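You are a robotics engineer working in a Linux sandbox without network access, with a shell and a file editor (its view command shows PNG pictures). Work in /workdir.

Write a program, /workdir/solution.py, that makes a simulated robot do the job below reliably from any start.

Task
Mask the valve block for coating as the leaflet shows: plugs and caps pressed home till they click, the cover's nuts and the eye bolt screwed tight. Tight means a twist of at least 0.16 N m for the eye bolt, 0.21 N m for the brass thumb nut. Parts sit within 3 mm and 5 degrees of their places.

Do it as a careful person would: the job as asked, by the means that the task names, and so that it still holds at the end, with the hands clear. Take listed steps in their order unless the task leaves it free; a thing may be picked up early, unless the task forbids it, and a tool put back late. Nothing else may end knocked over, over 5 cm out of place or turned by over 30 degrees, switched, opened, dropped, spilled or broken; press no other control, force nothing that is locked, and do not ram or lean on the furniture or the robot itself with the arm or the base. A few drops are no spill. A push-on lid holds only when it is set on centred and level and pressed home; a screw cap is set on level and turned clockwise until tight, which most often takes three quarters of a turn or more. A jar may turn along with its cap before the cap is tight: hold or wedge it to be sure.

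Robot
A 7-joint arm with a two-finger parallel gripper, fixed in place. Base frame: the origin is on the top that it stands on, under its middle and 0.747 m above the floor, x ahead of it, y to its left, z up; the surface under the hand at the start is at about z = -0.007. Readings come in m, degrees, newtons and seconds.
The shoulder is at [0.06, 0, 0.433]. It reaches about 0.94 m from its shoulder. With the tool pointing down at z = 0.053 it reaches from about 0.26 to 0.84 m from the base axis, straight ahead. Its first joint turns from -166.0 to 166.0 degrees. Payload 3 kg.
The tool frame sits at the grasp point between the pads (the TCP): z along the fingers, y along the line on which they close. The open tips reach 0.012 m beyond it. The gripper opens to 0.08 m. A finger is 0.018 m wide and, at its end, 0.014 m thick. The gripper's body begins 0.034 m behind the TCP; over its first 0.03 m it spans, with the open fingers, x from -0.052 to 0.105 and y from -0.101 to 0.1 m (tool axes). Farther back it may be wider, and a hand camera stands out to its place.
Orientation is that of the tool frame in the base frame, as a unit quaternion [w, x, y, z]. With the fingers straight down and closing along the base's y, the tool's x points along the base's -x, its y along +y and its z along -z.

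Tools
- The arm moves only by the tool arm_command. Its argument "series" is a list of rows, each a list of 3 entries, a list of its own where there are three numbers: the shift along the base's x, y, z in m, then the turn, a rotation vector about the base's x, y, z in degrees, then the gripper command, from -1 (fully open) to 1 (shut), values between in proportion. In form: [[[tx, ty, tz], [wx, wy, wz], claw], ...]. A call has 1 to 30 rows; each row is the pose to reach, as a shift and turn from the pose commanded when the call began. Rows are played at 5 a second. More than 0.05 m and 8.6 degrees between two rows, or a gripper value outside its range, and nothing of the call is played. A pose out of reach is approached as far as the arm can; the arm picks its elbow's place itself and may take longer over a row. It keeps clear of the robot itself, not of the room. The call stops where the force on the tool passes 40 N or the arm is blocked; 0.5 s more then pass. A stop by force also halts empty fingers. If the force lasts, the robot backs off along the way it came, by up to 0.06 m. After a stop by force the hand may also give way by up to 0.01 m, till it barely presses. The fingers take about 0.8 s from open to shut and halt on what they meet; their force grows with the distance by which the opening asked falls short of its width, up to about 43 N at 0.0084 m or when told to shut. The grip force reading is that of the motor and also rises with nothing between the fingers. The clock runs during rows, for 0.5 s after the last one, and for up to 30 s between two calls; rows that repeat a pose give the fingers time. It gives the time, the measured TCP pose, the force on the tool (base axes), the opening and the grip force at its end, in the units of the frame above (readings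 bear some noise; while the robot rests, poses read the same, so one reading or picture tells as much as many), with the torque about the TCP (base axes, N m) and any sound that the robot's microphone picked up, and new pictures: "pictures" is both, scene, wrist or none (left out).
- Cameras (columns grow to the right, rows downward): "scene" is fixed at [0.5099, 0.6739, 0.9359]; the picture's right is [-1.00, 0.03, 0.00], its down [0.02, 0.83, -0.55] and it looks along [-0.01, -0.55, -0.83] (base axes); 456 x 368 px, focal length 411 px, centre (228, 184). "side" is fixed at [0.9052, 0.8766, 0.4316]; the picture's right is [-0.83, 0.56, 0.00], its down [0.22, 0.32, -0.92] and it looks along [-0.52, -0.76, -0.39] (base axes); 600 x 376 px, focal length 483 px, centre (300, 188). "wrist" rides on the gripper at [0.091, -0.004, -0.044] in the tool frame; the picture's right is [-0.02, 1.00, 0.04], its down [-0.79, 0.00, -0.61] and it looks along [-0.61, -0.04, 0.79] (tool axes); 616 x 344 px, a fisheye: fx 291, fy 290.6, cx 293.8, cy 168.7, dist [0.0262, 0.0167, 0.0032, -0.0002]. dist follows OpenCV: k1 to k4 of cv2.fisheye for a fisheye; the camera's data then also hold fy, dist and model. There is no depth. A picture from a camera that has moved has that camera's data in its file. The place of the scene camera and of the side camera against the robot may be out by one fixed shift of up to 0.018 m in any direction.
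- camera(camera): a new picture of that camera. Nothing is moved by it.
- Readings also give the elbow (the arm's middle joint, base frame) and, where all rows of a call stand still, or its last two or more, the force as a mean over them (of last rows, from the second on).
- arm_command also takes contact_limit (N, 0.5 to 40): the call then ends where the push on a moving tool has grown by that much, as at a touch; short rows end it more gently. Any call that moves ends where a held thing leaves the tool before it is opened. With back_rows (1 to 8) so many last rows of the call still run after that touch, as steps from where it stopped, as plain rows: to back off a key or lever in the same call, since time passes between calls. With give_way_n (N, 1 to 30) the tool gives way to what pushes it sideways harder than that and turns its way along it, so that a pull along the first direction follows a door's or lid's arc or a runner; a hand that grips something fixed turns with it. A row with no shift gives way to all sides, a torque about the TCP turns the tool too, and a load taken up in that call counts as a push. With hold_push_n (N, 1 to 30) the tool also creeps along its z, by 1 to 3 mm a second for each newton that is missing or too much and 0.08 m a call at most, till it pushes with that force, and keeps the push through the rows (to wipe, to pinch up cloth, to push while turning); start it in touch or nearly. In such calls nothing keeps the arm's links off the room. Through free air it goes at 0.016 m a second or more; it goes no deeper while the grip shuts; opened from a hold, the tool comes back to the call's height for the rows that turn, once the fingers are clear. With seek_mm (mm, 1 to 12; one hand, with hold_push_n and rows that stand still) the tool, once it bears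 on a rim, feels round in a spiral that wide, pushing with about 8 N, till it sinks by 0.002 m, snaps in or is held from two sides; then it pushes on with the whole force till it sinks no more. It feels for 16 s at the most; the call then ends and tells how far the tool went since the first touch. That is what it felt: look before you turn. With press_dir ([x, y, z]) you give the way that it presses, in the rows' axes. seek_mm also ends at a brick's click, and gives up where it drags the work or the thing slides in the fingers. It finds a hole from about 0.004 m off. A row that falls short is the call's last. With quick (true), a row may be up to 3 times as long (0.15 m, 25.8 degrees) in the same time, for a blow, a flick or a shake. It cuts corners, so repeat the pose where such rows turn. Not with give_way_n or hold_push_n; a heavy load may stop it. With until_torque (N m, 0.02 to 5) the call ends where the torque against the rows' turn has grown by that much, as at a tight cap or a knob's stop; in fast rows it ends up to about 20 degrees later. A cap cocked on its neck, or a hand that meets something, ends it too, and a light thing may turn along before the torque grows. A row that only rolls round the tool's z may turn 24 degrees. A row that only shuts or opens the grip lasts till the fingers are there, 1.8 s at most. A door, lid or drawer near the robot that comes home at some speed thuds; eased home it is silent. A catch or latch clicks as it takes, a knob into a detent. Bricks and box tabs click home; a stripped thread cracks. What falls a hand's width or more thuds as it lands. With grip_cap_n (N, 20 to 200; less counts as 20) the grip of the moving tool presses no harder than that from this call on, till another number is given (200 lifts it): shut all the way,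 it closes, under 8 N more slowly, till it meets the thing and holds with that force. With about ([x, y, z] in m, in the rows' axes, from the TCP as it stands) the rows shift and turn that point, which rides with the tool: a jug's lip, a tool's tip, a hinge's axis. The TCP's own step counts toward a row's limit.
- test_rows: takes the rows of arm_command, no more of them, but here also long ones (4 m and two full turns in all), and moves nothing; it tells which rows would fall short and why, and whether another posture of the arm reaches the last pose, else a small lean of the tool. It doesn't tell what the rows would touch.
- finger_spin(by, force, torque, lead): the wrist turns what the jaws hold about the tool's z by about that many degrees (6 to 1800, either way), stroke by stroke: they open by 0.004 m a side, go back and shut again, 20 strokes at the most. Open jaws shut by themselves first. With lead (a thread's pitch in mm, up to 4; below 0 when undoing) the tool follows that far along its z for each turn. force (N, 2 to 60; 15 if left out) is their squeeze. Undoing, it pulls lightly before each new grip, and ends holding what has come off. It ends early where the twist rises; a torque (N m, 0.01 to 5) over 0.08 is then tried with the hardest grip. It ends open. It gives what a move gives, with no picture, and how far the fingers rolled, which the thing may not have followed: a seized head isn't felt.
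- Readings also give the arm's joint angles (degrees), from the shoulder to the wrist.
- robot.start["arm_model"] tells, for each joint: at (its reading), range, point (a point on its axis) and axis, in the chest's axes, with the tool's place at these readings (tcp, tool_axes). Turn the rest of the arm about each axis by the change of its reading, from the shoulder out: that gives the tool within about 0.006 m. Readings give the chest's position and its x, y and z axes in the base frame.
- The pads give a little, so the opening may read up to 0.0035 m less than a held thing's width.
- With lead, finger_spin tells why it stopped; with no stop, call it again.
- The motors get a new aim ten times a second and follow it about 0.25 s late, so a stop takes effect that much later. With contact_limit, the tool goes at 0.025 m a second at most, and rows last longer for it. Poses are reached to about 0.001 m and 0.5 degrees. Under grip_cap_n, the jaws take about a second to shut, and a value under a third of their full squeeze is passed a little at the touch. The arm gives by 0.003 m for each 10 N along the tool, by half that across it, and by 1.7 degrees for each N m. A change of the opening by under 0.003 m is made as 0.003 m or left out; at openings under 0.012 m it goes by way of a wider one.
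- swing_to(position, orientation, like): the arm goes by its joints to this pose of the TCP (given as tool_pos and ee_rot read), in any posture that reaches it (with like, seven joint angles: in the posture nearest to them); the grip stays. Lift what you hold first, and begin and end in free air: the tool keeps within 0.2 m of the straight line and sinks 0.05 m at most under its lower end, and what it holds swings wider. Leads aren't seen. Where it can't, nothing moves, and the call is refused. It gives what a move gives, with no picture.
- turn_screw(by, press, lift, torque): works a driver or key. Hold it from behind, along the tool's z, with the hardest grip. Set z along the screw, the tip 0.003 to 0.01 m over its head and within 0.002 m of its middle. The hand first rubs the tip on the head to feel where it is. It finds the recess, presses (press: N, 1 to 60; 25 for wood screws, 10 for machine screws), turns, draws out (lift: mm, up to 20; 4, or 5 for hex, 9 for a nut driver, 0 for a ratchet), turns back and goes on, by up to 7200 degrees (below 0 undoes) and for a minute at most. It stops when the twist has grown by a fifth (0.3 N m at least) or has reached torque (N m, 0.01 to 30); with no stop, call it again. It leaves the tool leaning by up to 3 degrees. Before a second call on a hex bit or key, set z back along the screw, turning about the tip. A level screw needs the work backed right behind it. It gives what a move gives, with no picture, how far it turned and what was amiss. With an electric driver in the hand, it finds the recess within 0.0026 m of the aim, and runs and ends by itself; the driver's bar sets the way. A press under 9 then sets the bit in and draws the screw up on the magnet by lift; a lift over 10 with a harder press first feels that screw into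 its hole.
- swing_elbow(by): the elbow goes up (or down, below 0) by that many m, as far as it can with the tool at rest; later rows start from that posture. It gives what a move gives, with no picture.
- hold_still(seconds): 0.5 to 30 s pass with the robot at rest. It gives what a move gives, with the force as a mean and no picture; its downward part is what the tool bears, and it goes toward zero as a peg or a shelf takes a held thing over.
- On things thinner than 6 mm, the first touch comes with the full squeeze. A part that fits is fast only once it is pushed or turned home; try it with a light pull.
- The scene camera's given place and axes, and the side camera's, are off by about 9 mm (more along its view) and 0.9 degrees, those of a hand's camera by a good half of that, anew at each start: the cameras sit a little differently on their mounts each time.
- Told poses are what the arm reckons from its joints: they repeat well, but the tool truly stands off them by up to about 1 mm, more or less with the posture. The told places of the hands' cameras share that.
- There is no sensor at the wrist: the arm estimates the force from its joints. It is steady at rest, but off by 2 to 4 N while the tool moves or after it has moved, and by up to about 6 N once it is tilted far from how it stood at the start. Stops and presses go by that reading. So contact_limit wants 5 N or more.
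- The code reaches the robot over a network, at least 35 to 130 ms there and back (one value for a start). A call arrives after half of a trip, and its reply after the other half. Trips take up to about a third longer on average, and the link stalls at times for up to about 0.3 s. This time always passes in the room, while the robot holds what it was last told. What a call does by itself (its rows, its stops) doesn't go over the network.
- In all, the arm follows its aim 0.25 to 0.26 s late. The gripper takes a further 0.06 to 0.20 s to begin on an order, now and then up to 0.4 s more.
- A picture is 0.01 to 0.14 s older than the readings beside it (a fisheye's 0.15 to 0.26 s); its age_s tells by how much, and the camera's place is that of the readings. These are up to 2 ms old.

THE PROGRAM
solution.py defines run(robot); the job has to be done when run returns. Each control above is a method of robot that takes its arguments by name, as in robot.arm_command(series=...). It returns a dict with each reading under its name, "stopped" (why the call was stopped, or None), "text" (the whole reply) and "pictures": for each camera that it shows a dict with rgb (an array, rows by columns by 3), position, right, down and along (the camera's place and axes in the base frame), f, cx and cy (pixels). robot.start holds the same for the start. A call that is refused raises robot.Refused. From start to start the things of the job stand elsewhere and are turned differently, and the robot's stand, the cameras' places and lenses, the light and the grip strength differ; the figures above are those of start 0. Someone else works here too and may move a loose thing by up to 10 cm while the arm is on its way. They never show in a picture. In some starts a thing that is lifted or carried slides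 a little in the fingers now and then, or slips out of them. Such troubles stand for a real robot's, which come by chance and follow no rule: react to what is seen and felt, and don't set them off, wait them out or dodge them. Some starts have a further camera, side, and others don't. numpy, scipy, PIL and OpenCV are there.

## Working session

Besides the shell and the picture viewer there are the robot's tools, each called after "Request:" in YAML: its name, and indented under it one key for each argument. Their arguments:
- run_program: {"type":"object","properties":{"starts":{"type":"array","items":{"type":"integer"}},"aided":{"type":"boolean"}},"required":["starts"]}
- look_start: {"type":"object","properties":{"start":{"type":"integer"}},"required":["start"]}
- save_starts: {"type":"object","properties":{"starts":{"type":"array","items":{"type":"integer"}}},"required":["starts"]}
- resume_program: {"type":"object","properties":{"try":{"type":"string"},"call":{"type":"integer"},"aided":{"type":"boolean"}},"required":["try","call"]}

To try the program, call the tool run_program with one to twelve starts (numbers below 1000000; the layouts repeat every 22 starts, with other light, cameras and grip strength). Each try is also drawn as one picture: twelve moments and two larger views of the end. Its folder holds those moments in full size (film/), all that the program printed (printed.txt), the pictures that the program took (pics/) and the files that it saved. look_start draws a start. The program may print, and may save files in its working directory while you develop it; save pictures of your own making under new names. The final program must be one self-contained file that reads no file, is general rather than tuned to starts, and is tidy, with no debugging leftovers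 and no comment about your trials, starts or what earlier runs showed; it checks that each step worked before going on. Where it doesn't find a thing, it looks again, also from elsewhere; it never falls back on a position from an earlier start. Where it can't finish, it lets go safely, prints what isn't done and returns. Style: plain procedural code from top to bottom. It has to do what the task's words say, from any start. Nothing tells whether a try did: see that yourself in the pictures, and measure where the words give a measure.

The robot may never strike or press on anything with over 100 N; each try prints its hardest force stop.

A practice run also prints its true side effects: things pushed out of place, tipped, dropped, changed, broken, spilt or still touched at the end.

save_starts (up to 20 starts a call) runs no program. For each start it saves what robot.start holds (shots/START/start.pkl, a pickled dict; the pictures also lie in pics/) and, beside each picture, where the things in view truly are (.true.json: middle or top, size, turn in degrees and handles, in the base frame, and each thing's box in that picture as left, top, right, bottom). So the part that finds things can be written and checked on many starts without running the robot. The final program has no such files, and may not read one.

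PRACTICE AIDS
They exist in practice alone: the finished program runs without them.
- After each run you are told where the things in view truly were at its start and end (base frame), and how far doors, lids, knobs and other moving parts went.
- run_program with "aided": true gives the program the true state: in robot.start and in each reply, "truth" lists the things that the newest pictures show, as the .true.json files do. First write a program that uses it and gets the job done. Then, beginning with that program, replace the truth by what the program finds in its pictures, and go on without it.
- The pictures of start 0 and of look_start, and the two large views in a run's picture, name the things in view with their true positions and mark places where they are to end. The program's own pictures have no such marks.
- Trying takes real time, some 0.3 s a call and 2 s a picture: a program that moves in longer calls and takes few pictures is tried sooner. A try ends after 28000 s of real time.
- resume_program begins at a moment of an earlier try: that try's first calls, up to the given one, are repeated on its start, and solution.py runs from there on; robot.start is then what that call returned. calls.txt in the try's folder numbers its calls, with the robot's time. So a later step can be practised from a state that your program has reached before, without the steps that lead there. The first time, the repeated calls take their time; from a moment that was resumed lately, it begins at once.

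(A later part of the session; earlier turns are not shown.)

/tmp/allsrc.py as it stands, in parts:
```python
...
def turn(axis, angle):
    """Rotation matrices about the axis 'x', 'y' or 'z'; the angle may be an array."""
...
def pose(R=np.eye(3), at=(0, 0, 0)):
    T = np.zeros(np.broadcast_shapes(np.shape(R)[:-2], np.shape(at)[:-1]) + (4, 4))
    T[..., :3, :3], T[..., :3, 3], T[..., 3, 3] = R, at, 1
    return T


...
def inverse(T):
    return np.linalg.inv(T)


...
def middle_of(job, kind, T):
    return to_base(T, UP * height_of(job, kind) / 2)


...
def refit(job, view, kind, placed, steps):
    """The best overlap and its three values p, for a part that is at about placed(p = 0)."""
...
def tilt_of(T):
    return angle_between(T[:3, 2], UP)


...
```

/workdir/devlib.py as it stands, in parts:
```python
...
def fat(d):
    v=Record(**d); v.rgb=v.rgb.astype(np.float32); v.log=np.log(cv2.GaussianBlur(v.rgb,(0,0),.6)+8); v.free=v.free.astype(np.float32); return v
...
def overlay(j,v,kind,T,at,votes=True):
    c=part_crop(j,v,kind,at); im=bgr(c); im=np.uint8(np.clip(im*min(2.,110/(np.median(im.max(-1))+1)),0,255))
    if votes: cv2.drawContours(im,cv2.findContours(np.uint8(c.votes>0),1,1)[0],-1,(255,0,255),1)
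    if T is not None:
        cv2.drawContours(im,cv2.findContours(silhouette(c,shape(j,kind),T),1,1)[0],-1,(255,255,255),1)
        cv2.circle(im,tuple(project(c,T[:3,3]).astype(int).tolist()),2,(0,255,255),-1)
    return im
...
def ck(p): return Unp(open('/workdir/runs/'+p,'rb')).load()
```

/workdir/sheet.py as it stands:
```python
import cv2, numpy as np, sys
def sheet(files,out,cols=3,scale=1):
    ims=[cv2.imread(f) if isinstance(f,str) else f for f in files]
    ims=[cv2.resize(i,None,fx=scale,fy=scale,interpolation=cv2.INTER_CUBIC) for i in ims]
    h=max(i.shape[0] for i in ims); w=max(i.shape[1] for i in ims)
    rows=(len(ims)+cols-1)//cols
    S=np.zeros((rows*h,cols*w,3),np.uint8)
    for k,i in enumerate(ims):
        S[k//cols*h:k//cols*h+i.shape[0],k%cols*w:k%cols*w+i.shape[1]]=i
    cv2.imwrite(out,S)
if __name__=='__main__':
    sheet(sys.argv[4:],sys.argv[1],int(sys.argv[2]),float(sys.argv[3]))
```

```bash
cd /workdir && cat src/h_parts.py src/i_fit.py src/j_survey.py
```

```text
# ---------------------------------------------------------------- the parts

def lathe(*rings):
    """A convex round piece from its rings, each as radius and height in mm."""
    return np.vstack([circle(radius, 24) + UP * height for radius, height in rings]) / 1000


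def plug(colour, tip, stem, flange, lying):
    pieces = [lathe((tip, 0), (stem - 0.4, 3), (stem, 12)), lathe((flange, 12), (flange, 15)),
              lathe((5.5, 15), (5.5, 33))]
    return Record(colour=colour, pieces=pieces, tilts=lying + (0, 180))


def ring_pieces(radius, thickness, height):
    section = circle(thickness, 10) + [radius, 0, 0]
    return [(np.vstack([section @ turn('y', a), section @ turn('y', a + 20)]) + UP * height) / 1000
            for a in range(0, 360, 20)]


# A part's frame has z along its axis as fitted, from its lowest point. It can rest at the given
# tilts of that axis from the upright; it then leans about its x.
KINDS = {
    'red': plug('red', 6.5, 9.3, 12.5, (90, 111, 72)),
    'blue': plug('blue', 4.2, 6.5, 9.5, (102.5, 72)),
    'green': plug('green', 2.2, 4.4, 7.5, (96, 72)),
    'cap': Record(colour='yellow', tilts=(90, 0, 180), pieces=[lathe((7.7, 0), (7.7, 23.3), (6, 25))]),
    'nut': Record(colour='yellow', tilts=(0, 90, 180),
                  pieces=[lathe((8, 0), (8, 5)), lathe((12.6, 5), (12.6, 17))]),
    'eye bolt': Record(colour='grey', tilts=(101,), pieces=[
        lathe((3.4, 0), (3.4, 12)), lathe((9.5, 12), (9.5, 16)), *ring_pieces(12.3, 4.2, 32.5)]),
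    'cover': Record(colour='grey', tilts=(0,),
                    pieces=[box_skin(box(pose(), (-0.022, -0.05, 0), (0.022, 0.05, 0.013)), 0.02)]),
}
HUES = {'red': (1.0, -0.2), 'blue': (-0.42, 0.47), 'green': (-0.54, -0.47), 'yellow': (0.28, -1.08),
        'grey': (0.04, 0.01)}
# The areas in square mm that the parts may show to a camera. From afar, a nut passes for a cap.
AREAS = {'red': (280, 1400), 'blue': (120, 900), 'green': (110, 900), 'cap': (130, 1300),
         'eye bolt': (300, 1600), 'cover': (2200, 6500)}
SURROUND = np.vstack([circle(0.06), circle(0.08)])


def shape(job, kind):
    return [job.size * piece for piece in KINDS[kind].pieces]


def height_of(job, kind):
    return np.vstack(shape(job, kind))[:, 2].max()


def part_boxes(job, part):
    if part.T is None:
        reach = 0.056 if part.kind == 'cover' else 0.028 if part.kind == 'eye bolt' else 0.017
        return [box(pose(at=part.at), (-reach, -reach, -0.01), (reach, reach, 0.018))]
    pieces = shape(job, part.kind)
    pieces = pieces[:2] + [np.vstack(pieces[2:])] if len(pieces) > 3 else pieces
    return [box(part.T, piece.min(0), piece.max(0)) for piece in pieces]


def hue_of(log):
    """Red and blue against green."""
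    return log[..., ::2] - log[..., 1:2]


def colour_share(job, hue, colour, ground):
    """About 1 where a hue is that colour's, and 0 or less where it is the ground's or another part's."""
    own = np.array(job.hues[colour])
    others = [ground] + [other for name, other in job.hues.items() if name != colour]
    return np.min([(hue - other) @ (own - other) / length(own - other) ** 2 for other in others], 0)


def learn_ground(job, views):
    """The hues of the bench and of the block in this light."""
    rim = to_base(job.block, circle(1, 60) * [0.19, 0.12, 0] - UP * BLOCK[2])
    top = to_base(job.block, circle(1, 30) * [0.06, 0.05, 0])
    for name, points in (('bench', rim), ('grey', top)):
        seen = [hue_of(sample(view.log, project(view, points)))[sample(view.free, project(view, points)) > 0.99]
                for view in views]
        job.hues[name] = np.median(np.vstack(seen), 0)


def floor_under(job, point):
    """The height of the face that a thing at this point would lie on."""
    for solid in (block_body(job), job.holder):
        if solid and np.all(np.abs(to_local(solid.T, point)[:2]) < solid.half[:2]):
            return solid.T[2, 3] + solid.half[2]
    return job.bench


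def spot_parts(job, view, free):
    """Patches of the parts' colours and sizes in a view: (kind, middle, hue)."""
    hue, found = hue_of(view.log), []
    masks = {colour: colour_share(job, hue, colour, job.hues['bench']) > 0.5 for colour in HUES}
    coloured = masks['red'] | masks['blue'] | masks['green'] | masks['yellow']
    masks['grey'] = grown(grown(masks['grey'] & ~grown(coloured, 2), 2), -2)
    on_block = hidden_by(view, [block_body(job), *block_fittings(job)], 2)
    ground = (length(hue - job.hues['bench']) < 0.17) | on_block | hidden_by(view, [job.holder], 2)
    inner = grown(np.pad(free[1:-1, 1:-1], 1), -1)
    for colour, mask in masks.items():
        mask = mask & free & ~on_block if colour == 'grey' else mask & free
        count, labels, stats, middles = cv2.connectedComponentsWithStats(mask.astype(np.uint8))
        cut = np.bincount(labels[~inner], minlength=count)
        compact = length(stats[:, 2:4]) ** 2 < 9 * stats[:, 4]
        for i in np.flatnonzero((stats[:, 4] > 20) & (cut < 4) & compact):
            for level in (job.block[2, 3], job.holder.T[2, 3] + job.holder.half[2], job.bench):
                at = on_level(view, middles[i], level + 0.01)
                if floor_under(job, at) >= level - 1e-6:
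                    break
            area = stats[i, 4] * (1000 * length(view.T[:3, 3] - at) / view.focal[0] / job.size) ** 2
            kinds = [kind for kind, (least, most) in AREAS.items()
                     if KINDS[kind].colour == colour and least < area < most]
            if kinds and well_seen(view, at):
                around = sample(np.float32(np.dstack([ground & free, free])), project(view, at + SURROUND))
                if around[:, 0].sum() > 0.6 * around[:, 1].sum():
                    found.append((kinds[0], at, np.median(hue[labels == i], 0)))
    return found


def well_seen(view, point):
    sight = view.T[:3, 3] - point
    return length(sight) < 0.72 and angle_between(sight, UP) < 58 and length(point[:2]) < 1.02


def update_parts(job, view):
    """Notes where a view shows loose parts, and forgets those that it shows to be gone."""
    fitted = [solid for part in job.parts if part.seat or part is job.held for solid in part_boxes(job, part)]
    free = (view.free > 0.5) & ~hidden_by(view, [job.leaflet, *STAND[:3]] + [padded(b, 0.002) for b in fitted], 3)
    unseen = [part for part in job.parts if not part.seat and part is not job.held]
    for kind, at, hue in spot_parts(job, view, free):
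        alike = [part for part in unseen if length((part.at - at)[:2]) < 0.022
                 and (part.kind == kind or (part.kind, kind) == ('nut', 'cap'))]
        if alike:
            part = min(alike, key=lambda other: length(other.at - at))
            unseen = [other for other in unseen if other is not part]
            if part.T is None or length((part.at - at)[:2]) > 0.012:
                part.at, part.T = (part.at + at) / 2, None
            part.trust = min(part.trust + 1, 4)
        else:
            job.parts.append(Record(kind=kind, at=at, T=None, hue=hue, trust=1, seat=None, failures=0))
    screens = [block_body(job), job.holder]
    for part in unseen:
        reach = 0.06 if part.kind == 'cover' else 0.03
        whole = sample(np.float32(free), project(view, part.at + circle(reach, 12))).min() > 0.99
        if whole and well_seen(view, part.at) and in_sight(view.T[:3, 3], part.at, screens):
            part.trust -= 1
    job.parts = [part for part in job.parts if part.trust > 0]


# ---------------------------------------------------------------- a part's pose from its outline

def close_up(view, middle, reach, half=110):
    """The part of a view around a point, as a camera without distortion would take it."""
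    sight = middle - view.T[:3, 3]
    crop = Record(T=pose(turn_onto(view.T[:3, 2], sight) @ view.T[:3, :3], view.T[:3, 3]), fisheye=None,
                  focal=np.full(2, half * length(sight) / reach), centre=np.full(2, half - 0.5))
    pixels = np.stack(np.meshgrid(np.arange(2 * half), np.arange(2 * half)), -1)
    source = project(view, view.T[:3, 3] + rays(crop, pixels))
    crop.rgb, crop.log = sample(view.rgb, source), sample(view.log, source)
    crop.free = sample(view.free, source) > 0.99
    return crop


def part_crop(job, view, kind, middle):
    """A close-up with a vote for each pixel: 1 where it shows such a part, -1 where it does not."""
    colour = KINDS[kind].colour
    crop = close_up(view, middle, {'cover': 0.085, 'eye bolt': 0.045}.get(kind, 0.033))
    hue = hue_of(crop.log)
    if crop.free.mean() < 0.1:
        share = np.zeros(crop.free.shape)
    elif colour == 'grey':
        share = grey_share(job, crop, kind)
    else:
        share = colour_share(job, hue, colour, job.hues['bench'])
        share /= np.clip(np.percentile(share[crop.free], 97), 0.8, 2)
    crop.votes = np.float32(np.clip((share - 0.42) * 6, -1, 1) * crop.free)
    return crop


def grey_share(job, crop, kind):
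    """How much each pixel differs from the ground around it, towards grey or, for metal, in light."""
    hue, light = hue_of(crop.log), crop.log.mean(-1)
    ground = np.median(hue[crop.free], 0)
    share = colour_share(job, hue, 'grey', ground)
    share /= np.clip(np.percentile(share[crop.free], 97 if kind == 'eye bolt' else 92), 0.6, 2)
    if kind == 'eye bolt':
        share += 0.5 * np.clip(light - np.median(light[crop.free]), -1, 0.6)
    return share


def silhouette(crop, pieces, T):
    local = to_local(crop.T, to_base(T, np.vstack(pieces)))
    pixels = np.round(16 * (crop.centre + crop.focal * local[:, :2] / local[:, 2:])).astype(np.int32)
    mask = np.zeros(crop.free.shape, np.uint8)
    for corners in np.split(pixels, np.cumsum([len(piece) for piece in pieces])[:-1]):
        cv2.fillConvexPoly(mask, cv2.convexHull(corners), 1, shift=4)
    return mask


def overlap(crops, pieces, T):
    """How well the outline at a pose agrees with the votes, from 0 to 1."""
    common, joint = 0, 1.0
    for crop in crops:
        mask = silhouette(crop, pieces, T)
        yes, no = np.array(cv2.mean(crop.split_votes, mask)[:2]) * cv2.countNonZero(mask)
        common, joint = common + yes, joint + crop.all_for + no
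    return common / joint


def keep_patch(crop, middle):
    """Drops the votes for all but the large patch nearest to a point; gives that patch's middle pixel."""
    count, labels, stats, middles = cv2.connectedComponentsWithStats(np.uint8(grown(crop.votes > 0, 3)))
    away = length(middles - project(crop, middle))
    best = np.argmax(np.r_[0.1, stats[1:, 4] / (1 + (away[1:] / 40) ** 2)])
    crop.votes[(labels != best) & (crop.votes > 0)] = 0
    crop.split_votes = np.dstack([np.maximum(crop.votes, 0), np.maximum(-crop.votes, 0)])
    crop.all_for = crop.split_votes[..., 0].sum()
    return middles[best]


def resting_pose(job, kind, x, y, yaw, tilt, floor):
    """The pose of a part that rests on a floor with its middle over x, y."""
    R = turn('z', yaw) @ turn('x', tilt)
    middle = R[:, 2] * height_of(job, kind) / 2
    return pose(R, (x - middle[0], y - middle[1], floor - (np.vstack(shape(job, kind)) @ R[2]).min()))


def middle_of(job, kind, T):
    return to_base(T, UP * height_of(job, kind) / 2)


def fit_resting(job, views, kind, near):
    """The ways in which a part may rest near a point, the likeliest first: a list of (overlap, pose)."""
    pieces, floor = shape(job, kind), floor_under(job, near)
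    crops = [part_crop(job, view, kind, near) for view in views]
    pixels = [keep_patch(crop, near) for crop in crops]
    seen = on_level(crops[0], pixels[0], floor + 0.009)
    starts = []
    for tilt in KINDS[kind].tilts:
        span = 180 if kind == 'cover' else 360 if tilt % 180 else 1
        trials = []
        for yaw in range(0, span, 10):
            T = resting_pose(job, kind, seen[0], seen[1], yaw, tilt, floor)
            rows, columns = np.nonzero(silhouette(crops[0], pieces, T))
            if len(rows):
                x, y, _ = 2 * seen - on_level(crops[0], [columns.mean(), rows.mean()], seen[2])
                trials.append((overlap(crops, pieces, resting_pose(job, kind, x, y, yaw, tilt, floor)), x, y, yaw, tilt))
        trials.sort(reverse=True)
        starts += trials[:1] + [trial for trial in trials if abs(wrapped(trial[3] - trials[0][3])) > 120][:1]
    fits = []
    for _, x, y, yaw, tilt in sorted(starts, reverse=True)[:4]:
        found, score = polish(lambda p: overlap(crops, pieces, resting_pose(job, kind, *p, tilt, floor)),
                              [x, y, yaw], [0.001, 0.001, 5], 90)
        fits.append((score, resting_pose(job, kind, *found, tilt, floor)))
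    return sorted(fits, key=lambda fit: -fit[0]) or [(0, pose(at=near))]


def refit(job, view, kind, placed, steps):
    """The best overlap and its three values p, for a part that is at about placed(p = 0)."""
    middle, pieces = middle_of(job, kind, placed(np.zeros(3))), shape(job, kind)
    crop = part_crop(job, view, kind, middle)
    keep_patch(crop, middle)
    found, score = polish(lambda p: overlap([crop], pieces, placed(p)), np.zeros(3), steps, 90)
    return score, found


# ---------------------------------------------------------------- getting to know the bench

def new_job(robot):
    start = robot.start
    job = Record(robot=robot, limits=np.array(start['arm_model']['range'], float), claw=-1.0,
                 camera_fix=pose(), calibrated=False, bench=-0.005, size=1.0, hues=dict(HUES),
                 block=None, leaflet=None, holder=None, parts=[], filled=set(), held=None, in_hand=None,
                 chance=np.random.default_rng(0))
    take_readings(job, start)
    job.mount = inverse(job.tool) @ make_view(start['pictures']['wrist']).told
    scene = make_view(start['pictures']['scene'])
    job.middle = turn('z', bearing(on_level(scene, scene.centre, job.bench))) @ [0.45, 0, job.bench]
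    job.room = ConvexHull([(-0.08, 0), (-0.08, 0.09), (0.06, 0), (0.06, 0.09)])
    extend_room(job, [circle(0.1) + job.middle, circle(0.05) + job.tool[:3, 3]])
    return job


def locate_block(job):
    """Looks over the bench from high up until the block is seen."""
    best = 0.35
    for side, far in ((0, 1), (25, 1.1), (-25, 1.1), (0, 1.4), (55, 1), (-55, 1)):
        spot = turn('z', side) @ job.middle * [far, far, 1]
        score, block, size = find_block(look_at(job, spot, 0.48), spot + UP * BLOCK[2], 0.42)
        if score > best:
            best, job.block, job.size = score, block, size
        if best > 0.7:
            break
    if job.block is None:
        raise Trouble('the valve block is not to be seen')
    job.middle = to_base(job.block, (0, -0.08, 0))
    extend_room(job, to_base(job.block, circle(1) * [0.22, 0.2, 0] + [0, -0.08, 0]))


def overview(job, x, y, side=(0, 0, 1), distance=0.46):
    """A look from high up at a place on the bench, given in the block's frame."""
    spot = to_base(job.block, (x, y, -BLOCK[2]))
    spot[:2] *= max(1, 0.33 / length(spot[:2]))
    return look_at(job, spot, distance, job.block[:3, :3] @ side)


def measure_block(job, views):
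    """Looks closely at the block from several sides, to fix its place and the camera's seat."""
    views = list(views)
    facing = bearing(job.block[:3, 3])
    for turned, side in ((75, (0, 0, 1)), (60, (0.4, 0.5, 1)), (0, (0.7, 0, 1)), (0, (-0.4, 0, 1)),
                         (-60, (0.4, -0.5, 1)), (-75, (0, 0, 1))):
        view = look_at(job, to_base(job.block, (0.03, 0, 0)), 0.19, turn('z', facing) @ side, facing + turned)
        view.holes = sight_holes(job, view, 0.008)
        views.append(view)
        calibrate(job, views)
    for view in views:
        view.holes = sight_holes(job, view, 0.002)
    if calibrate(job, views) > 0.6 or sum(len(view.holes) for view in views[-6:]) < 20:
        raise Trouble('the holes of the block do not fit its pattern')
    job.calibrated = True
    return views


def survey(job):
    """Finds the block, the leaflet, the holder and the parts."""
    locate_block(job)
    views = [overview(job, *place) for place in (
        (-0.3, -0.08), (-0.12, 0.12, (0, -0.35, 1)), (0, -0.12), (0.12, 0.12, (0, -0.35, 1)),
        (0.33, 0.03), (0.25, -0.15))]
    for view in views:
        score, block, _ = find_block(view, job.block[:3, 3], 0.2)
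        same = score > 0.3 and length((block - job.block)[:3, 3]) < 0.04
        view.holes = sight_holes(job, view, 0.008, block) if same else np.zeros((0, 5))
    calibrate(job, views)
    for x in (-0.25, 0.25, 0):
        score, leaflet = find_leaflet(job, views)
        if score > 0.33:
            break
        views.append(overview(job, x, 0.2, (0, -0.5, 1), 0.55))
    else:
        raise Trouble('the leaflet is not to be seen')
    job.leaflet = leaflet
    for place in ((0.25, -0.05, (-0.3, -0.3, 1)), (0, -0.2), (-0.25, -0.1)):
        score, job.holder = find_holder(job, views)
        if score > 0.45:
            break
        views.append(overview(job, *place))
    views = measure_block(job, views)
    job.holder = find_holder(job, views[:-6])[1]
    learn_ground(job, views)
    for view in views:
        blank_hand(view, job.mount @ job.camera_fix, FULL_OPENING, 8)
        update_parts(job, view)
    known = np.vstack([part.at for part in job.parts if part.trust > 1] + [box_skin(block_body(job), 1)])
    job.worktop = ConvexHull(known[:, :2])
    extend_room(job, known)
    return views
```

```bash
cd /workdir && cat src/k_grasp.py src/l_find.py src/m_handle.py; cat dev_tail.py; cat build.sh L.sh; cat ed.py
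```

```text
# ---------------------------------------------------------------- choosing grasps

HOVER = 0.04
PLAY = 0.016


def grip_width(job, kind):
    return job.size * {'cap': 0.0154, 'nut': 0.0265, 'eye bolt': 0.034, 'cover': 0.044}.get(kind, 0.011)


def tilt_of(T):
    return angle_between(T[:3, 2], UP)


def grasp(job, kind, slant, spin=0):
    """The tool's pose in a part's frame: the fingers come in at `slant` to its axis and close across it,
    with the camera on the side of the part's lower end."""
    ahead = TIP * np.cos(np.radians(slant)) + 0.009 * np.sin(np.radians(slant))
    height = {'cap': 0.006 + ahead, 'nut': 0.003 + ahead, 'cover': 0.002 + ahead,
              'eye bolt': job.size * 0.0325 + 0.002}.get(kind, job.size * 0.015 + 0.001 + ahead)
    return pose(turn('z', spin - 90) @ turn('y', 180 - slant), UP * height)


def off_floor(job, T, opening):
    """A grasp, raised if the fingertips would meet the face below."""
    tips = to_base(T, [(x, y, TIP) for x in (-0.009, 0.009) for y in (-0.014 - opening / 2, 0.014 + opening / 2)])
    return shifted(T, UP * max(floor_under(job, T[:3, 3]) + 0.001 - tips[:, 2].min(), 0))


def from_overhead(job, part, poses, opening, costs=0):
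    """Yields those of the poses that the hand can sink into from above, the roomiest and easiest first."""
    poses, solids = np.reshape(poses, (-1, 4, 4)), obstacles(job, part)
    openings, gaps = np.zeros(len(poses)) + opening, np.zeros(len(poses))
    for i in np.unique(postures(job, poses)[0]):
        gaps[i] = hand_clearance(job, poses[i], openings[i], solids)
    usable = np.flatnonzero(gaps > 0.0008)
    for way in reachable(job, poses[usable], (costs + 0.002 / np.maximum(gaps, 1e-4))[usable]):
        way.index = usable[way.index]
        way.opening, way.above = openings[way.index], shifted(way.T, UP * HOVER)
        way.q = nearest_posture(job, way.above, way.q)
        if way.q is not None and all(hand_clearance(job, shifted(way.T, UP * rise), way.opening, solids) > 0.001
                                     for rise in (HOVER / 2, HOVER)):
            yield way


def first(ways):
    return next(ways, None)


def seat_pose(job, seat):
    return job.block @ pose(at=job.size * seat.at)


def way_to_seat(job, part, seat, in_hand):
    """The best tool pose that has a part in its seat, when it is held like that, or None."""
    spins = np.arange(0, 360, 180 if part.kind == 'cover' else 10)
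    poses = seat_pose(job, seat) @ pose(turn('z', spins)) @ inverse(in_hand)
    return first(from_overhead(job, part, poses, grip_width(job, part.kind) + PLAY / 2))


def fitting_grasps(job, part, T, seat):
    """The grasps (in its frame) by which a part that lies at T could go to its seat, and their costs."""
    tilt, opening = tilt_of(T), grip_width(job, part.kind) + PLAY
    if tilt < 20:
        spins = range(0, 360, 180 if part.kind == 'cover' else 30)
        return [(grasp(job, part.kind, 0, spin), 0) for spin in spins]
    found = []
    for pitch in () if part.kind == 'nut' or tilt > 150 else (35, 42, 48, 53):
        held = inverse(T) @ off_floor(job, T @ grasp(job, part.kind, tilt - pitch), opening)
        way = way_to_seat(job, part, seat, inverse(held))
        if way:
            found.append((held, way.cost))
    return found


def way_to_fit(job, part, seat):
    """The best way to take a part so that it can go to its seat without a new grip, or None."""
    grasps = fitting_grasps(job, part, part.T, seat)
    return first(from_overhead(job, part, [part.T @ held for held, _ in grasps],
                               grip_width(job, part.kind) + PLAY, np.array([cost for _, cost in grasps])))


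def wrong_way_up(part):
    return tilt_of(part.T) > (20 if part.kind == 'nut' else 150)


def way_to_shift(job, part):
    """The best way to take a part just to lay it elsewhere, or None. Askew grips are a last resort."""
    lying = 20 < tilt_of(part.T) < 150
    corners = to_base(part.T, np.vstack(shape(job, part.kind)))
    handle = to_base(part.T, UP * job.size * (0.0325 if part.kind == 'eye bolt' else 0.026))
    square = (0, 180) if lying or part.kind == 'cover' else range(0, 360, 20)
    any_pitch = (-53, -45, -30, -15, 0, 10, 20, 30)
    choices = [(square, any_pitch), (range(0, 360, 15), any_pitch)]
    if wrong_way_up(part):
        choices.insert(0, ([0] if lying else square, [-53, -45]))
    for skews, pitches in choices:
        poses, openings, costs = [], [], []
        for skew, pitch, lean in ((s, p, l) for s in skews for p in pitches for l in (0, -10, 10)):
            R = tool_turn(bearing(part.T[:, 0]) - 90 + skew, pitch, lean)
            by_handle = skew in square and part.kind not in ('cap', 'nut', 'cover') and tilt_of(part.T) < 150
            at = handle if by_handle else part.at
            opening = 2 * np.abs((corners - at) @ R[:, 1]).max() + 0.008
            if opening < FULL_OPENING:
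                poses.append(off_floor(job, pose(R, at), opening))
                openings.append(opening)
                costs.append(abs(pitch) / 60 + abs(lean) / 15
                             + (skew not in square) * min(abs(wrapped(skew, 180)), 15 + abs(wrapped(skew, 90))) / 15)
        way = first(from_overhead(job, part, poses, np.array(openings), np.array(costs)))
        if way:
            return way
    return None


def free_spots(job, part):
    """Places on the bench with room around them, the handiest first."""
    grid = level_grid(np.r_[job.middle[:2], job.bench], 0.42, 0.02).reshape(-1, 3)
    gaps = [box_distance(solid, grid + UP * rise) for solid in obstacles(job, part) for rise in (0.01, 0.08)]
    gap = np.min(gaps + [depth_inside(job.worktop, grid) + 0.045], 0)
    cost = 0.1 / np.maximum(gap, 1e-3) + ((length(grid[:, :2]) - 0.52) / 0.22) ** 2
    spots = []
    for i in np.argsort(cost):
        if gap[i] > height_of(job, part.kind) and len(spots) < 18 and all(length(grid[i] - spot) > 0.05 for spot in spots):
            spots.append(grid[i])
    return spots


def way_to_lay(job, seat=None):
    """Where to lay the held part down; if a seat is given, so that it can be fitted from there."""
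    part, opening = job.held, job.opening + PLAY
    load = to_base(job.in_hand, np.vstack(shape(job, part.kind)))
    height = 0.0005 - (np.vstack([load, finger_skin(opening)]) @ job.rest_turn[2]).min()
    turns, spots = turn('z', np.arange(0, 360, 20)) @ job.rest_turn, free_spots(job, part)
    lays = [pose(turns, spot + UP * height) for spot in spots]
    grasps = fitting_grasps(job, part, lays[0][0] @ job.in_hand, seat)[:4] if seat and lays else []
    for k in range(0, len(lays) if grasps else 0, 3):
        some = np.vstack(lays[k:k + 3])
        picks = [T @ job.in_hand @ held for T in some for held, _ in grasps]
        costs = np.tile([cost for _, cost in grasps], len(some))
        for pick in from_overhead(job, part, picks, opening, costs):
            way = first(from_overhead(job, part, some[pick.index // len(grasps)], opening))
            if way:
                return way
    for poses in lays:
        way = first(from_overhead(job, part, poses, opening))
        if way:
            return way
    raise Trouble('there is no free place on the bench')


# ---------------------------------------------------------------- finding a part

def is_good_fit(kind, score):
    return score > {'eye bolt': 0.55, 'nut': 0.62}.get(kind, 0.75)


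def likeliest(job, views, kinds, near):
    """The best fit among the given kinds, with some favour for a kind's usual tilt: (overlap, pose, kind)."""
    fits = [(score, T, kind) for kind in kinds for score, T in fit_resting(job, views, kind, near)]
    return max(fits, key=lambda fit: fit[0] + 0.03 * (abs(tilt_of(fit[1]) - KINDS[fit[2]].tilts[0]) < 1))


def mouth_darkness(job, view, T, end):
    """How much darker than its rim the middle of a cap's end is."""
    light = [sample(view.log, project(view, to_base(T, job.size * circle(radius) + UP * end)))[:, :2].mean(-1)
             for radius in (0.002, 0.0055)]
    return np.median(light[1]) - np.median(light[0])


def with_mouth_found(job, view, T):
    """A cap's pose, turned end for end if the view shows that its mouth is at the other end."""
    top = height_of(job, 'cap')
    top_is_seen = to_local(T, view.T[:3, 3])[2] > top / 2
    mouth_is_seen = mouth_darkness(job, view, T, top * top_is_seen) > 0.15
    return T @ pose(turn('y', 180), UP * top) if top_is_seen == mouth_is_seen else T


def inspect(job, part):
    """Looks closely at a part, from above and then from one end, to learn what it is and how it lies."""
    distance = 0.2 if part.kind == 'cover' else 0.15
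    part.T = None
    views = [look_at(job, part.at, distance)]
    update_parts(job, views[0])
    score, T, kind = likeliest(job, views, ('cap', 'nut') if part.kind == 'cap' else [part.kind], part.at)
    if is_good_fit(kind, score + 0.05) and kind != 'cover':
        along = unit(T[:3, 2] * [1, 1, 0] + 0.01 * part.at)
        at = middle_of(job, kind, T)
        views.append(look_at(job, at, 0.13, [UP + 1.2 * along, UP - 1.2 * along]))
        score, T, kind = likeliest(job, views, [kind], at)
    if not is_good_fit(kind, score):
        raise Trouble(f'no {part.kind} is to be made out where one was seen')
    part.kind, part.T = kind, with_mouth_found(job, views[1], T) if kind == 'cap' else T
    part.at, part.trust = middle_of(job, kind, T), 4
    if part not in job.parts:
        job.parts.append(part)


def candidates(job, kind):
    """The loose parts that may be of a kind, the most promising first."""
    parts = [part for part in job.parts if not part.seat and part.kind in (kind, 'cap' * (kind == 'nut'))]
    return sorted(parts, key=lambda part: (part.failures, part.trust < 2, length(part.at - job.middle)))


def search(job, kind):
    """Looks over the bench until a further part of a kind turns up."""
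    known = candidates(job, kind)
    x, y, _ = to_local(job.block, job.tool[:3, 3])
    places = [(x, y, UP, 0.3), (x, y)] + sorted(
        [(a, b) for a in (-0.3, -0.1, 0.1, 0.3, 0.5) for b in (-0.25, -0.05, 0.12)],
        key=lambda place: np.hypot(place[0] - x, place[1] - y))
    for place in places:
        try:
            update_parts(job, overview(job, *place))
        except Trouble:
            continue
        if any(part not in known for part in candidates(job, kind)):
            return


def find_part(job, kind):
    """A loose part of a kind, inspected."""
    for _ in range(8):
        if not any(part.failures < 2 for part in candidates(job, kind)):
            search(job, kind)
        for part in candidates(job, kind)[:1]:
            try:
                inspect(job, part)
            except Trouble:
                part.failures += 1
            if part.T is not None and part.kind == kind:
                return part
    raise Trouble(f'no loose {kind} is to be found')


# ---------------------------------------------------------------- taking, laying and setting parts

def sink(job, T, limit):
    """Goes slowly to a pose, or till the tool touches something; gives the height left to go."""
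    move(job, T, 0.004, contact_limit=limit)
    return job.tool[2, 3] - T[2, 3]


def rise(job, by=HOVER):
    move_freely(job, shifted(job.tool, UP * by), 0.012)


def check_held(job):
    if job.opening < 0.004:
        raise Trouble(f'the {job.held.kind} is not between the fingers')


def pick(job, part, way):
    """Takes a part and lifts it, after a last look at whether it still lies there."""
    set_fingers(job, way.opening)
    travel(job, way.above, way.q)
    view = look(job)

    def moved(p):
        return pose(turn('z', p[2]), part.at + [p[0], p[1], 0]) @ pose(at=-part.at)

    shows_turn = part.kind in ('cover', 'eye bolt') or 20 < tilt_of(part.T) < 150
    score, p = refit(job, view, part.kind, lambda p: moved(p) @ part.T, [0.001, 0.001, 3 * shows_turn])
    if not is_good_fit(part.kind, score + 0.1) or length(p[:2]) > 0.006 or abs(p[2]) > 12:
        update_parts(job, view)
        raise Trouble(f'the {part.kind} no longer lies as it did')
    take(job, part, moved(p) @ way.T, inverse(way.T) @ part.T)


def take(job, part, T, in_hand):
    """Sinks onto a part, grips it and lifts it."""
    move_freely(job, shifted(T, UP * 0.025))
    if sink(job, T, 9) > 0.002:
        raise Trouble(f'the hand met something on its way down to the {part.kind}')
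    job.held, job.rest_turn, part.seat = part, T[:3, :3], None
    job.in_hand = shifted(in_hand, to_local(job.tool, T[:3, 3]) * [1, 0, 1])
    set_fingers(job, grip_width(job, 'cap') - 0.002 if part.kind == 'cap' else 0)
    rise(job)
    check_held(job)


def let_go(job, seat=None):
    """Opens the fingers, notes where the part is left, and lifts the hand clear."""
    part, T = job.held, job.tool @ job.in_hand
    set_fingers(job, job.opening + 0.009)
    job.held, part.seat, part.T, part.at = None, seat, T, middle_of(job, part.kind, T)
    rise(job)


def lay_down(job, seat=None):
    way = way_to_lay(job, seat)
    travel(job, way.above, way.q)
    check_held(job)
    sink(job, way.T, 7)
    let_go(job)


def shift_part(job, part, seat):
    """Lays a part where, and so that, it can be taken for its seat."""
    way = way_to_shift(job, part)
    if way is None:
        raise Trouble(f'the hand cannot get at the {part.kind}')
    pick(job, part, way)
    if wrong_way_up(part) and way.T[2, 0] > 0.6:
        job.rest_turn = tool_turn(0, 30)
    lay_down(job, seat)


def take_for(job, part, seat):
    """Gets a part into the hand with a grip that suits its seat."""
    for _ in range(4):
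        way = way_to_fit(job, part, seat)
        if way:
            return pick(job, part, way)
        shift_part(job, part, seat)
        inspect(job, part)
    raise Trouble(f'the {part.kind} will not lie so that it can be fitted')


def set_in(job, seat):
    """Carries the held part to its seat and lowers it in until it bears."""
    way = way_to_seat(job, job.held, seat, job.in_hand)
    if way is None:
        raise Trouble(f'the {seat.kind} cannot be brought to its place in this grip')
    travel(job, way.above, way.q)
    check_held(job)
    look(job)
    goal, depth = way.T, job.size * (seat.rim - seat.at[2])
    move_freely(job, shifted(goal, UP * (depth + 0.005)))
    left = sink(job, shifted(goal, -UP * 0.004), 7) - 0.004
    return left



# ---- dev harness
import pickle,time,copy,sys,os
np.set_printoptions(precision=4,suppress=True,linewidth=200)
class Logged:
    def __init__(s,robot,n=0):
        s.r=robot; s.start=robot.start; s.Refused=robot.Refused; s.n=n; s.f=open('log.txt','w',buffering=1); s.last=None
    def __getattr__(s,name):
        def f(**a):
            b={k:v for k,v in a.items() if k not in('series','position','orientation','like')}
            if 'series' in a: b['rows']=(len(a['series']),np.round(np.array(a['series'][-1][0])*1000,1).tolist(),round(float(length(a['series'][-1][1])),1),round(a['series'][-1][2],2))
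            try: r=getattr(s.r,name)(**a)
            except s.Refused as e:
                print('REFUSED',name,b,e,file=s.f); raise
            s.n+=1; s.last=r
            if name=='camera': return r
            extra=[l for l in r['text'].split('\n') if l.split(':')[0] not in('time_s','tool_pos','ee_rot','wrist_force','mean force','wrist_torque','opening','gripper_force','joint angles','elbow','chest position','chest axes',"joints allow a turn about the tool's z of")]
            if name=='hold_still' and not extra: return r
            if 'like' in a: b=dict(q=np.round(r['joint angles']).astype(int).tolist(),dq=int(np.abs(np.array(a['like'])-r['joint angles']).max()),err=round(1000*float(length(np.array(a['position'])-r['tool_pos'])),1))
            print(s.n,r['time_s'],name[:5],b,r['tool_pos'],'F',r['wrist_force'],'M',r['wrist_torque'][2],'o',r['opening'],r['gripper_force'],*extra,file=s.f)
            return r
        return f
def say(job,*a): print('   #',*a,file=job.robot.f)
def checkpoint(job,**more):
    r=job.robot; job.robot=None
    pickle.dump((job,more),open(f'ck_{r.n}.pkl','wb')); job.robot=r; say(job,'checkpoint',r.n)
class Unp(pickle.Unpickler):
    def find_class(s,m,n): return Record if n in('Record','SimpleNamespace') else super().find_class(m,n)
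import types
Record.__reduce__=lambda s:(types.SimpleNamespace,(),vars(s))
def restore(robot,path):
    job,more=Unp(open('/workdir/runs/'+path,'rb')).load(); job.robot=Logged(robot,int(path.split('_')[-1][:-4])); take_readings(job,robot.start); return job,more
def true_near(job,at):
    r=job.robot.camera(camera='wrist'); T=r.get('truth') or []
    T=T['things'] if isinstance(T,dict) else T
    if T:
        t=min((t for t in T if t['size'][0]<.11),key=lambda t:length(np.array(t['centre'])-at)); say(job,'TRUE',t['name'],t['centre'],'tilt',t.get('tilt'),'yaw',t.get('yaw'),'blk',(to_local(job.block,t['centre'])*1000).round(1)); return t
def spy(name,show):
    f=globals()[name]
    def g(job,*a,**k):
        try: r=f(job,*a,**k)
        except Trouble as e:
            if not getattr(e,'said',0): say(job,'TROUBLE in',name,e); e.said=1
            raise
        t=show(job,r,*a)
        if t is not None: say(job,name,*t)
        return r
    globals()[name]=g
R3=lambda v:np.round(v,3).tolist()
spy('likeliest',lambda j,r,v,*a:(len(v),r[2],round(r[0],2),'tilt',round(tilt_of(r[1])),R3(middle_of(j,r[2],r[1]))))
spy('mouth_darkness',lambda j,r,v,T,e:(round(r,2),'angle',round(angle_between(to_local(T,v.T[:3,3]),UP)),'call',j.robot.n))
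spy('refit',lambda j,r,*a:(round(r[0],2),np.round(r[1]*[1000,1000,1],1)))
for n in ('inspect','pick','shift_part','lay_down','search'): spy(n,lambda j,r,*a:())
spy('set_in',lambda j,r,*a:(r,))
def slim(v): return dict(vars(v),rgb=np.uint8(v.rgb),log=None,free=v.free>.5)
#!/bin/bash
# usage: build.sh files...   -> solution.py
cd /workdir; cat "$@" > solution.py
#!/bin/bash
# last run's log
d=$(ls -d /workdir/runs/* | tail -1); echo $d; grep -v ' swing ' $d/log.txt | cut -c1-${1:-400}
def sub(f,a,b):
    import glob; f=glob.glob(f'/workdir/src/{f}_*.py')[0] if len(f)==1 else f
    s=open(f).read(); assert s.count(a)==1,(f,s.count(a),a); open(f,'w').write(s.replace(a,b))
def redef(f,name,new):
    import glob,re; f=glob.glob(f'/workdir/src/{f}_*.py')[0] if len(f)==1 else f
    s=open(f).read(); a=s.index(f'def {name}('); b=s.index('\n\n\n',a)+3
    open(f,'w').write(s[:a]+(new.strip('\n')+'\n\n\n' if new.strip() else '')+s[b:])
```

View /workdir/start0/pics/000_side.png

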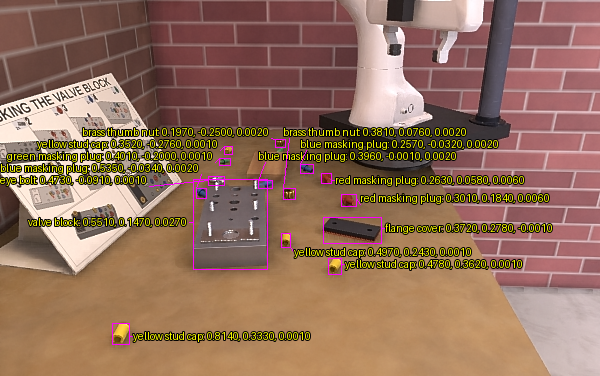

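```bash
cd /workdir && ls; ls runs; cat m7.py; cat devlib.py; cat truthlib.py; cat t7.py
```

```text
L.sh
P.sh
blocks.pkl
build.sh
dev0.py
dev_tail.py
devlib.py
ed.py
m1.py
m2.py
m3.py
m4.py
m5.py
m6.py
m7.py
m8.py
m9.py
pics
runs
sheet.py
shots
solution.py
src
start0
t1.py
t2.py
t3.py
t4.py
t5.py
t6.py
t7.py
t8.py
truthlib.py
v
003_start0
004_start0
005_start1
005_start2
006_start0
006_start10
006_start11
006_start3
006_start4
006_start5
006_start6
006_start7
006_start8
006_start9
007_start12
007_start13
007_start14
007_start15
007_start16
007_start17
007_start18
007_start19
007_start20
007_start21
008_start0
008_start2
009_start31
009_start35
009_start38
009_start42
009_start45
009_start55
010_start42
011_start42
012_start42
013_start0
014_start0
015_start0
016_start0
017_start0
018_start0
019_start0
020_start0
021_start0
022_start0
023_start0
024_start0
025_start0
026_start0
def run(robot):
    job,_=restore(robot,'024_start0/ck_280.pkl'); part=job.held; job.claw=.33; D=[]
    rise(job); job.held=None; H=bearing(-job.tool[:,0])
    for pitch,d,fw,mode in ((53,0,0,'cap'),(53,0,0,'open'),(53,0,0,'slow'),(53,0,.002,'hard'),(53,0,-.002,'hard'),(45,0,0,'cap'),(45,0,0,'slow'),(45,0,.002,'hard'),(45,.003,.002,'hard'),(35,0,0,'hard'),(35,0,0,'cap'),(35,.002,0,'hard'),(25,0,0,'hard'),(15,0,0,'hard')):
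        v=look(job); s,T,_=likeliest(job,[v],['blue'],part.at); part.at=middle_of(job,'blue',T)
        G=T@shifted(grasp(job,'blue',tilt_of(T)-pitch),-UP*fw); P=shifted(off_floor(job,G,.027),UP*d)
        move(job,shifted(P,UP*.025)); move(job,P,.006); a=look(job)
        if mode=='cap': job.claw=1; stay(job,2,grip_cap_n=20)
        elif mode=='open': set_fingers(job,.0098)
        elif mode=='slow':
            call(job,'arm_command',series=[[[0,0,0],[0,0,0],1-o/.04] for o in (.018,.0125,.009,.006,.003,0)]); job.claw=1
        else: set_fingers(job,0)
        b=look(job); tb=job.tool; rise(job,.01); c=look(job)
        say(job,'TEST',pitch,d,fw,mode,'line offset',round(1000*(inverse(T)@P)[1,3],1),job.opening); t=true_near(job,job.tool[:3,3]); D.append((T,slim(a),slim(b),slim(c),tb,job.tool,t))
        sink(job,P,7); job.claw=.33; stay(job,2,grip_cap_n=200); rise(job)
    checkpoint(job,D=D)
import glob,pickle,sys,time,os,json
import numpy as np, cv2
from sheet import sheet
from truthlib import truth
np.set_printoptions(precision=4,suppress=True,linewidth=200)
_src=''.join(open(f).read() for f in sorted(glob.glob('/workdir/src/*.py')))
open('/tmp/allsrc.py','w').write(_src)
exec(compile(_src,'/tmp/allsrc.py','exec'))
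def rpose(r): return pose(Rotation.from_quat(r['ee_rot'],scalar_first=True).as_matrix(),r['tool_pos'])
def lookout(s):
    st,log=pickle.load(open(glob.glob(f'/workdir/runs/00[5-7]_start{s}/log.pkl')[0],'rb'))
    vs=[]
    for r,p in log:
        v=make_view(p); blank_hand(v,inverse(rpose(r))@v.told,.08,25); vs.append(v)
    return vs
def show(log): return np.clip(np.exp(log)-8,0,255).astype(np.uint8)[...,::-1].copy()
def gray(a,lo,hi): return cv2.cvtColor(np.clip((a-lo)/(hi-lo)*255,0,255).astype(np.uint8),cv2.COLOR_GRAY2BGR)
def pic(f):
    p=json.load(open(f.replace('.png','.json'))); p['rgb']=cv2.imread(f)[...,::-1]
    for k in('position','right','down','along','dist'):
        if k in p:p[k]=np.array(p[k])
    return make_view(p)
def drawbox(im,v,b,col=(0,255,0)):
    import itertools
    C=np.array(list(itertools.product((-1,1),repeat=3)))
    for a in C:
        for c in C:
            if (a!=c).sum()==1:
                P=to_base(b.T,np.linspace(a,c,8)*b.half); cv2.polylines(im,[np.round(project(v,P)*8).astype(np.int32)],False,col,1,cv2.LINE_AA,3)
def bgr(v): return np.clip(v.rgb,0,255).astype(np.uint8)[...,::-1].copy()
def fat(d):
    v=Record(**d); v.rgb=v.rgb.astype(np.float32); v.log=np.log(cv2.GaussianBlur(v.rgb,(0,0),.6)+8); v.free=v.free.astype(np.float32); return v
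def loadrun(d):
    job,views,close=pickle.load(open(d+'/log.pkl','rb'))
    return job,[fat(v) for v in views],[(p,fat(a),fat(b)) for p,a,b in close]
def overlay(j,v,kind,T,at,votes=True):
    c=part_crop(j,v,kind,at); im=bgr(c); im=np.uint8(np.clip(im*min(2.,110/(np.median(im.max(-1))+1)),0,255))
    if votes: cv2.drawContours(im,cv2.findContours(np.uint8(c.votes>0),1,1)[0],-1,(255,0,255),1)
    if T is not None:
        cv2.drawContours(im,cv2.findContours(silhouette(c,shape(j,kind),T),1,1)[0],-1,(255,255,255),1)
        cv2.circle(im,tuple(project(c,T[:3,3]).astype(int).tolist()),2,(0,255,255),-1)
    return im
NAMES={'red':'red','blu':'blue','gre':'green','yel':'cap','bra':'nut','eye':'eye bolt','fla':'cover'}
def text(im,t,y=14): cv2.putText(im,t,(3,y),0,.45,(255,255,255),1); return im
class Unp(pickle.Unpickler):
    def find_class(s,m,n): return Record if n in('Record','SimpleNamespace') else super().find_class(m,n)
def ck(p): return Unp(open('/workdir/runs/'+p,'rb')).load()
import json,pickle
def truth(s):
    th={}
    for c in ('scene','wrist','side'):
        try:
            for t in json.load(open(f'/workdir/shots/{s}/pics/000_{c}.true.json'))['things']:
                th[(t['name'],tuple(t['centre']))]=t
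        except FileNotFoundError: pass
    return list(th.values())
# offline planning test
from devlib import *
B=pickle.load(open('blocks.pkl','rb'))
LIM=np.array([[-164,164],[-99,99],[-164,164],[6,174],[-164,164],[-33,179],[-209,119.]])
def mkjob(s,seed=0):
    rng=np.random.default_rng(seed*100+s)
    j=Record(**vars(B[s])); j.bench=j.block[2,3]-j.size*BLOCK[2]; j.limits=LIM; j.held=None; j.chance=rng; j.opening=.03; j.parts=[]
    j.middle=to_base(j.block,(0,-.08,0)); j.q=np.array([bearing(j.middle),5,0,142,0,33,0.])
    for t in truth(s):
        k=NAMES.get(t['name'][:3])
        if k:
            T=resting_pose(j,k,*t['centre'][:2],t['yaw'] if k=='cover' and seed==0 else rng.uniform(0,360),KINDS[k].tilts[0],j.bench)
            j.parts.append(Record(kind=k,at=middle_of(j,k,T),T=T,seat=None))
    j.room=ConvexHull([(-0.08, 0), (-0.08, 0.09), (0.06, 0), (0.06, 0.09)])
    extend_room(j, to_base(j.block, circle(1) * [0.22, 0.2, 0] + [0, -0.08, 0]))
    known=np.vstack([p.at for p in j.parts]+[box_skin(block_body(j),1)]); j.worktop=ConvexHull(known[:,:2]); extend_room(j,known)
    return j
def go(j,w):
    r=route(j,w.q); S=obstacles(j); c=[round(1000*clearance(j,q,S)) for q in (j.q,w.q)]; j.q=w.q; return "" if r else f"!ROUTE{c}"
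if __name__=='__main__':
  for s in eval(sys.argv[1]):
    j=mkjob(s,int(sys.argv[2])); t0=time.time(); out=[]
    for seat in list_seats():
        ps=[p for p in j.parts if p.kind==seat.kind and not p.seat]
        if not ps: out.append('-'); continue
        p=ps[0]; o=seat.kind[:2]
        if not fitting_grasps(j,p,p.T,seat): o+='!SEAT'
        for k in range(3):
            w=way_to_fit(j,p,seat)
            if w or 'SEAT' in o: break
            w=way_to_shift(j,p)
            if not w: o+=f'!SHIFT{p.at.round(2)}'; break
            j.opening=w.opening; o+=go(j,w)
            sk=abs(w.T[:3,1]@p.T[:3,1 if p.kind=='cover' else 2])
            o+='s' if sk<.2 else f'R{np.degrees(np.arcsin(min(sk,1))):.0f}'
            j.held=p; j.in_hand=inverse(w.T)@p.T; j.rest_turn=w.T[:3,:3]; j.opening-=.008
            try: w=way_to_lay(j,seat)
            except Trouble: o+='!LAY'; w=None; break
            o+=go(j,w); p.T=w.T@j.in_hand; a=middle_of(j,p.kind,p.T); p.T=resting_pose(j,p.kind,a[0],a[1],bearing(p.T[:,0]),KINDS[p.kind].tilts[0],j.bench); p.at=middle_of(j,p.kind,p.T); j.held=None; w=None
        if w:
            j.opening=w.opening; o+=go(j,w); j.held=p; j.in_hand=inverse(w.T)@p.T; j.opening=grip_width(j,p.kind)
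            w=way_to_seat(j,p,seat,j.in_hand)
            o+=go(j,w) if w else '!PLACE'
        else: o+='!'
        j.held=None; p.seat=seat; p.T=seat_pose(j,seat); out.append(o)
    print(s,f'r{length(j.block[:2,3]):.2f}',' '.join(out),round(time.time()-t0),flush=True)
```

```bash
cd /workdir && for d in runs/009_*; do echo $d $(ls -l --time-style=full-iso $d/pics | awk 'NR>1{print $7}' | sort | sed -n '1p;$p' | cut -c1-8); done; cat t8.py; nproc
```

```text
runs/009_start31 00:00:00 00:00:00
runs/009_start35 00:00:00 00:00:00
runs/009_start38 00:00:00 00:00:00
runs/009_start42 00:00:00 00:00:00
runs/009_start45 00:00:00 00:00:00
runs/009_start55 00:00:00 00:00:00
from devlib import *
j,_=ck('022_start0/ck_131.pkl'); w=way_to_seat(j,j.held,list_seats()[8],j.in_hand); print(j.q,w.q,route(j,w.q))
for s in np.linspace(0,1,9): print(arm_chain(j.q+s*(w.q-j.q))[0][:3,3])
2
```

```bash
cd /workdir && cat > t9.py <<'EOF'
from devlib import *
j,m=ck('026_start0/ck_505.pkl'); ims=[]
for T,a,b,c,tb,tl,t in m['D']:
    c=fat(c); H=inverse(tb)@T; H[1,3]=0
    def placed(p): return tl@pose(turn('y',p[2]),[p[0],0,p[1]])@H
    t0=time.time()
    s,p=refit(j,c,'blue',placed,[.001,.001,5])
    P=placed(p); P0=placed(np.zeros(3))
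    e=(middle_of(j,'blue',P)-t['centre'])@tl[:3,:3]*1000; e0=(middle_of(j,'blue',P0)-t['centre'])@tl[:3,:3]*1000
    print(round(s,2),(p*[1000,1000,1]).round(1),'tilt',round(tilt_of(P),1),round(tilt_of(P0),1),t['tilt'],'err',e.round(1),e0.round(1),round(time.time()-t0,2))
    ims.append(overlay(j,c,'blue',P,middle_of(j,'blue',P0)))
cv2.imwrite('v/a.png',np.vstack([np.hstack(ims[:7]),np.hstack(ims[7:])]))
EOF
python3 t9.py
```

```text
0.98 [-0.4  1.7 -8.7] tilt 93.7 102.4 102 err [-2.6  0.3  2. ] [ 0.2  0.3 -0.1] 0.02
0.95 [ 1.9  4.6 -5.5] tilt 97.0 102.5 81 err [-2.6  0.6  2.7] [-3.2  0.6 -2.1] 0.02
0.98 [  0.3   3.  -10.5] tilt 92.0 102.5 97 err [-3.4  0.7  2.8] [-0.9  0.7 -0.6] 0.02
0.96 [  5.    6.8 -21.8] tilt 80.7 102.5 80 err [-3.5 -0.2  3.8] [-3.2 -0.2 -2.6] 0.02
0.98 [  0.5   1.4 -11.1] tilt 91.4 102.5 102 err [-2.7  0.2  2.2] [0.1 0.2 0.4] 0.02
0.99 [-1.   2.3 -8.7] tilt 93.8 102.5 100 err [-3.   0.8  2.6] [ 0.1  0.8 -0.3] 0.02
0.97 [  0.7   4.3 -11.9] tilt 90.5 102.3 100 err [-4.2 -0.3  3.4] [-2.  -0.3 -1.5] 0.02
0.96 [ 2.7  8.8 -5.7] tilt 96.8 102.5 70 err [-4.8  0.6  5.3] [-6.3  0.6 -3.6] 0.02
0.94 [-1.2  2.1  2.6] tilt 105.0 102.4 93 err [-1.7  0.2  0.7] [-1.3  0.2 -1.4] 0.02
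0.99 [-3.7  3.9 -5.9] tilt 96.6 102.5 102 err [-4.7  0.2  4.1] [ 0.4  0.2 -0.4] 0.02
1.0 [-1.5  3.3 -7.2] tilt 95.3 102.5 98 err [-3.6  0.7  3.9] [-0.4  0.7  0.1] 0.02
0.96 [ -1.2   5.4 -14.3] tilt 88.5 102.8 97 err [-6.1  0.5  5.3] [-1.2  0.5 -1. ] 0.02
0.98 [-5.3  4.6 -3.8] tilt 98.7 102.5 102 err [-5.7  0.2  4.6] [ 0.3  0.2 -0.4] 0.02
0.95 [-0.4  0.6  0.5] tilt 103.0 102.5 101 err [-0.2  0.3  0.7] [0.2 0.3 0.1] 0.02
```

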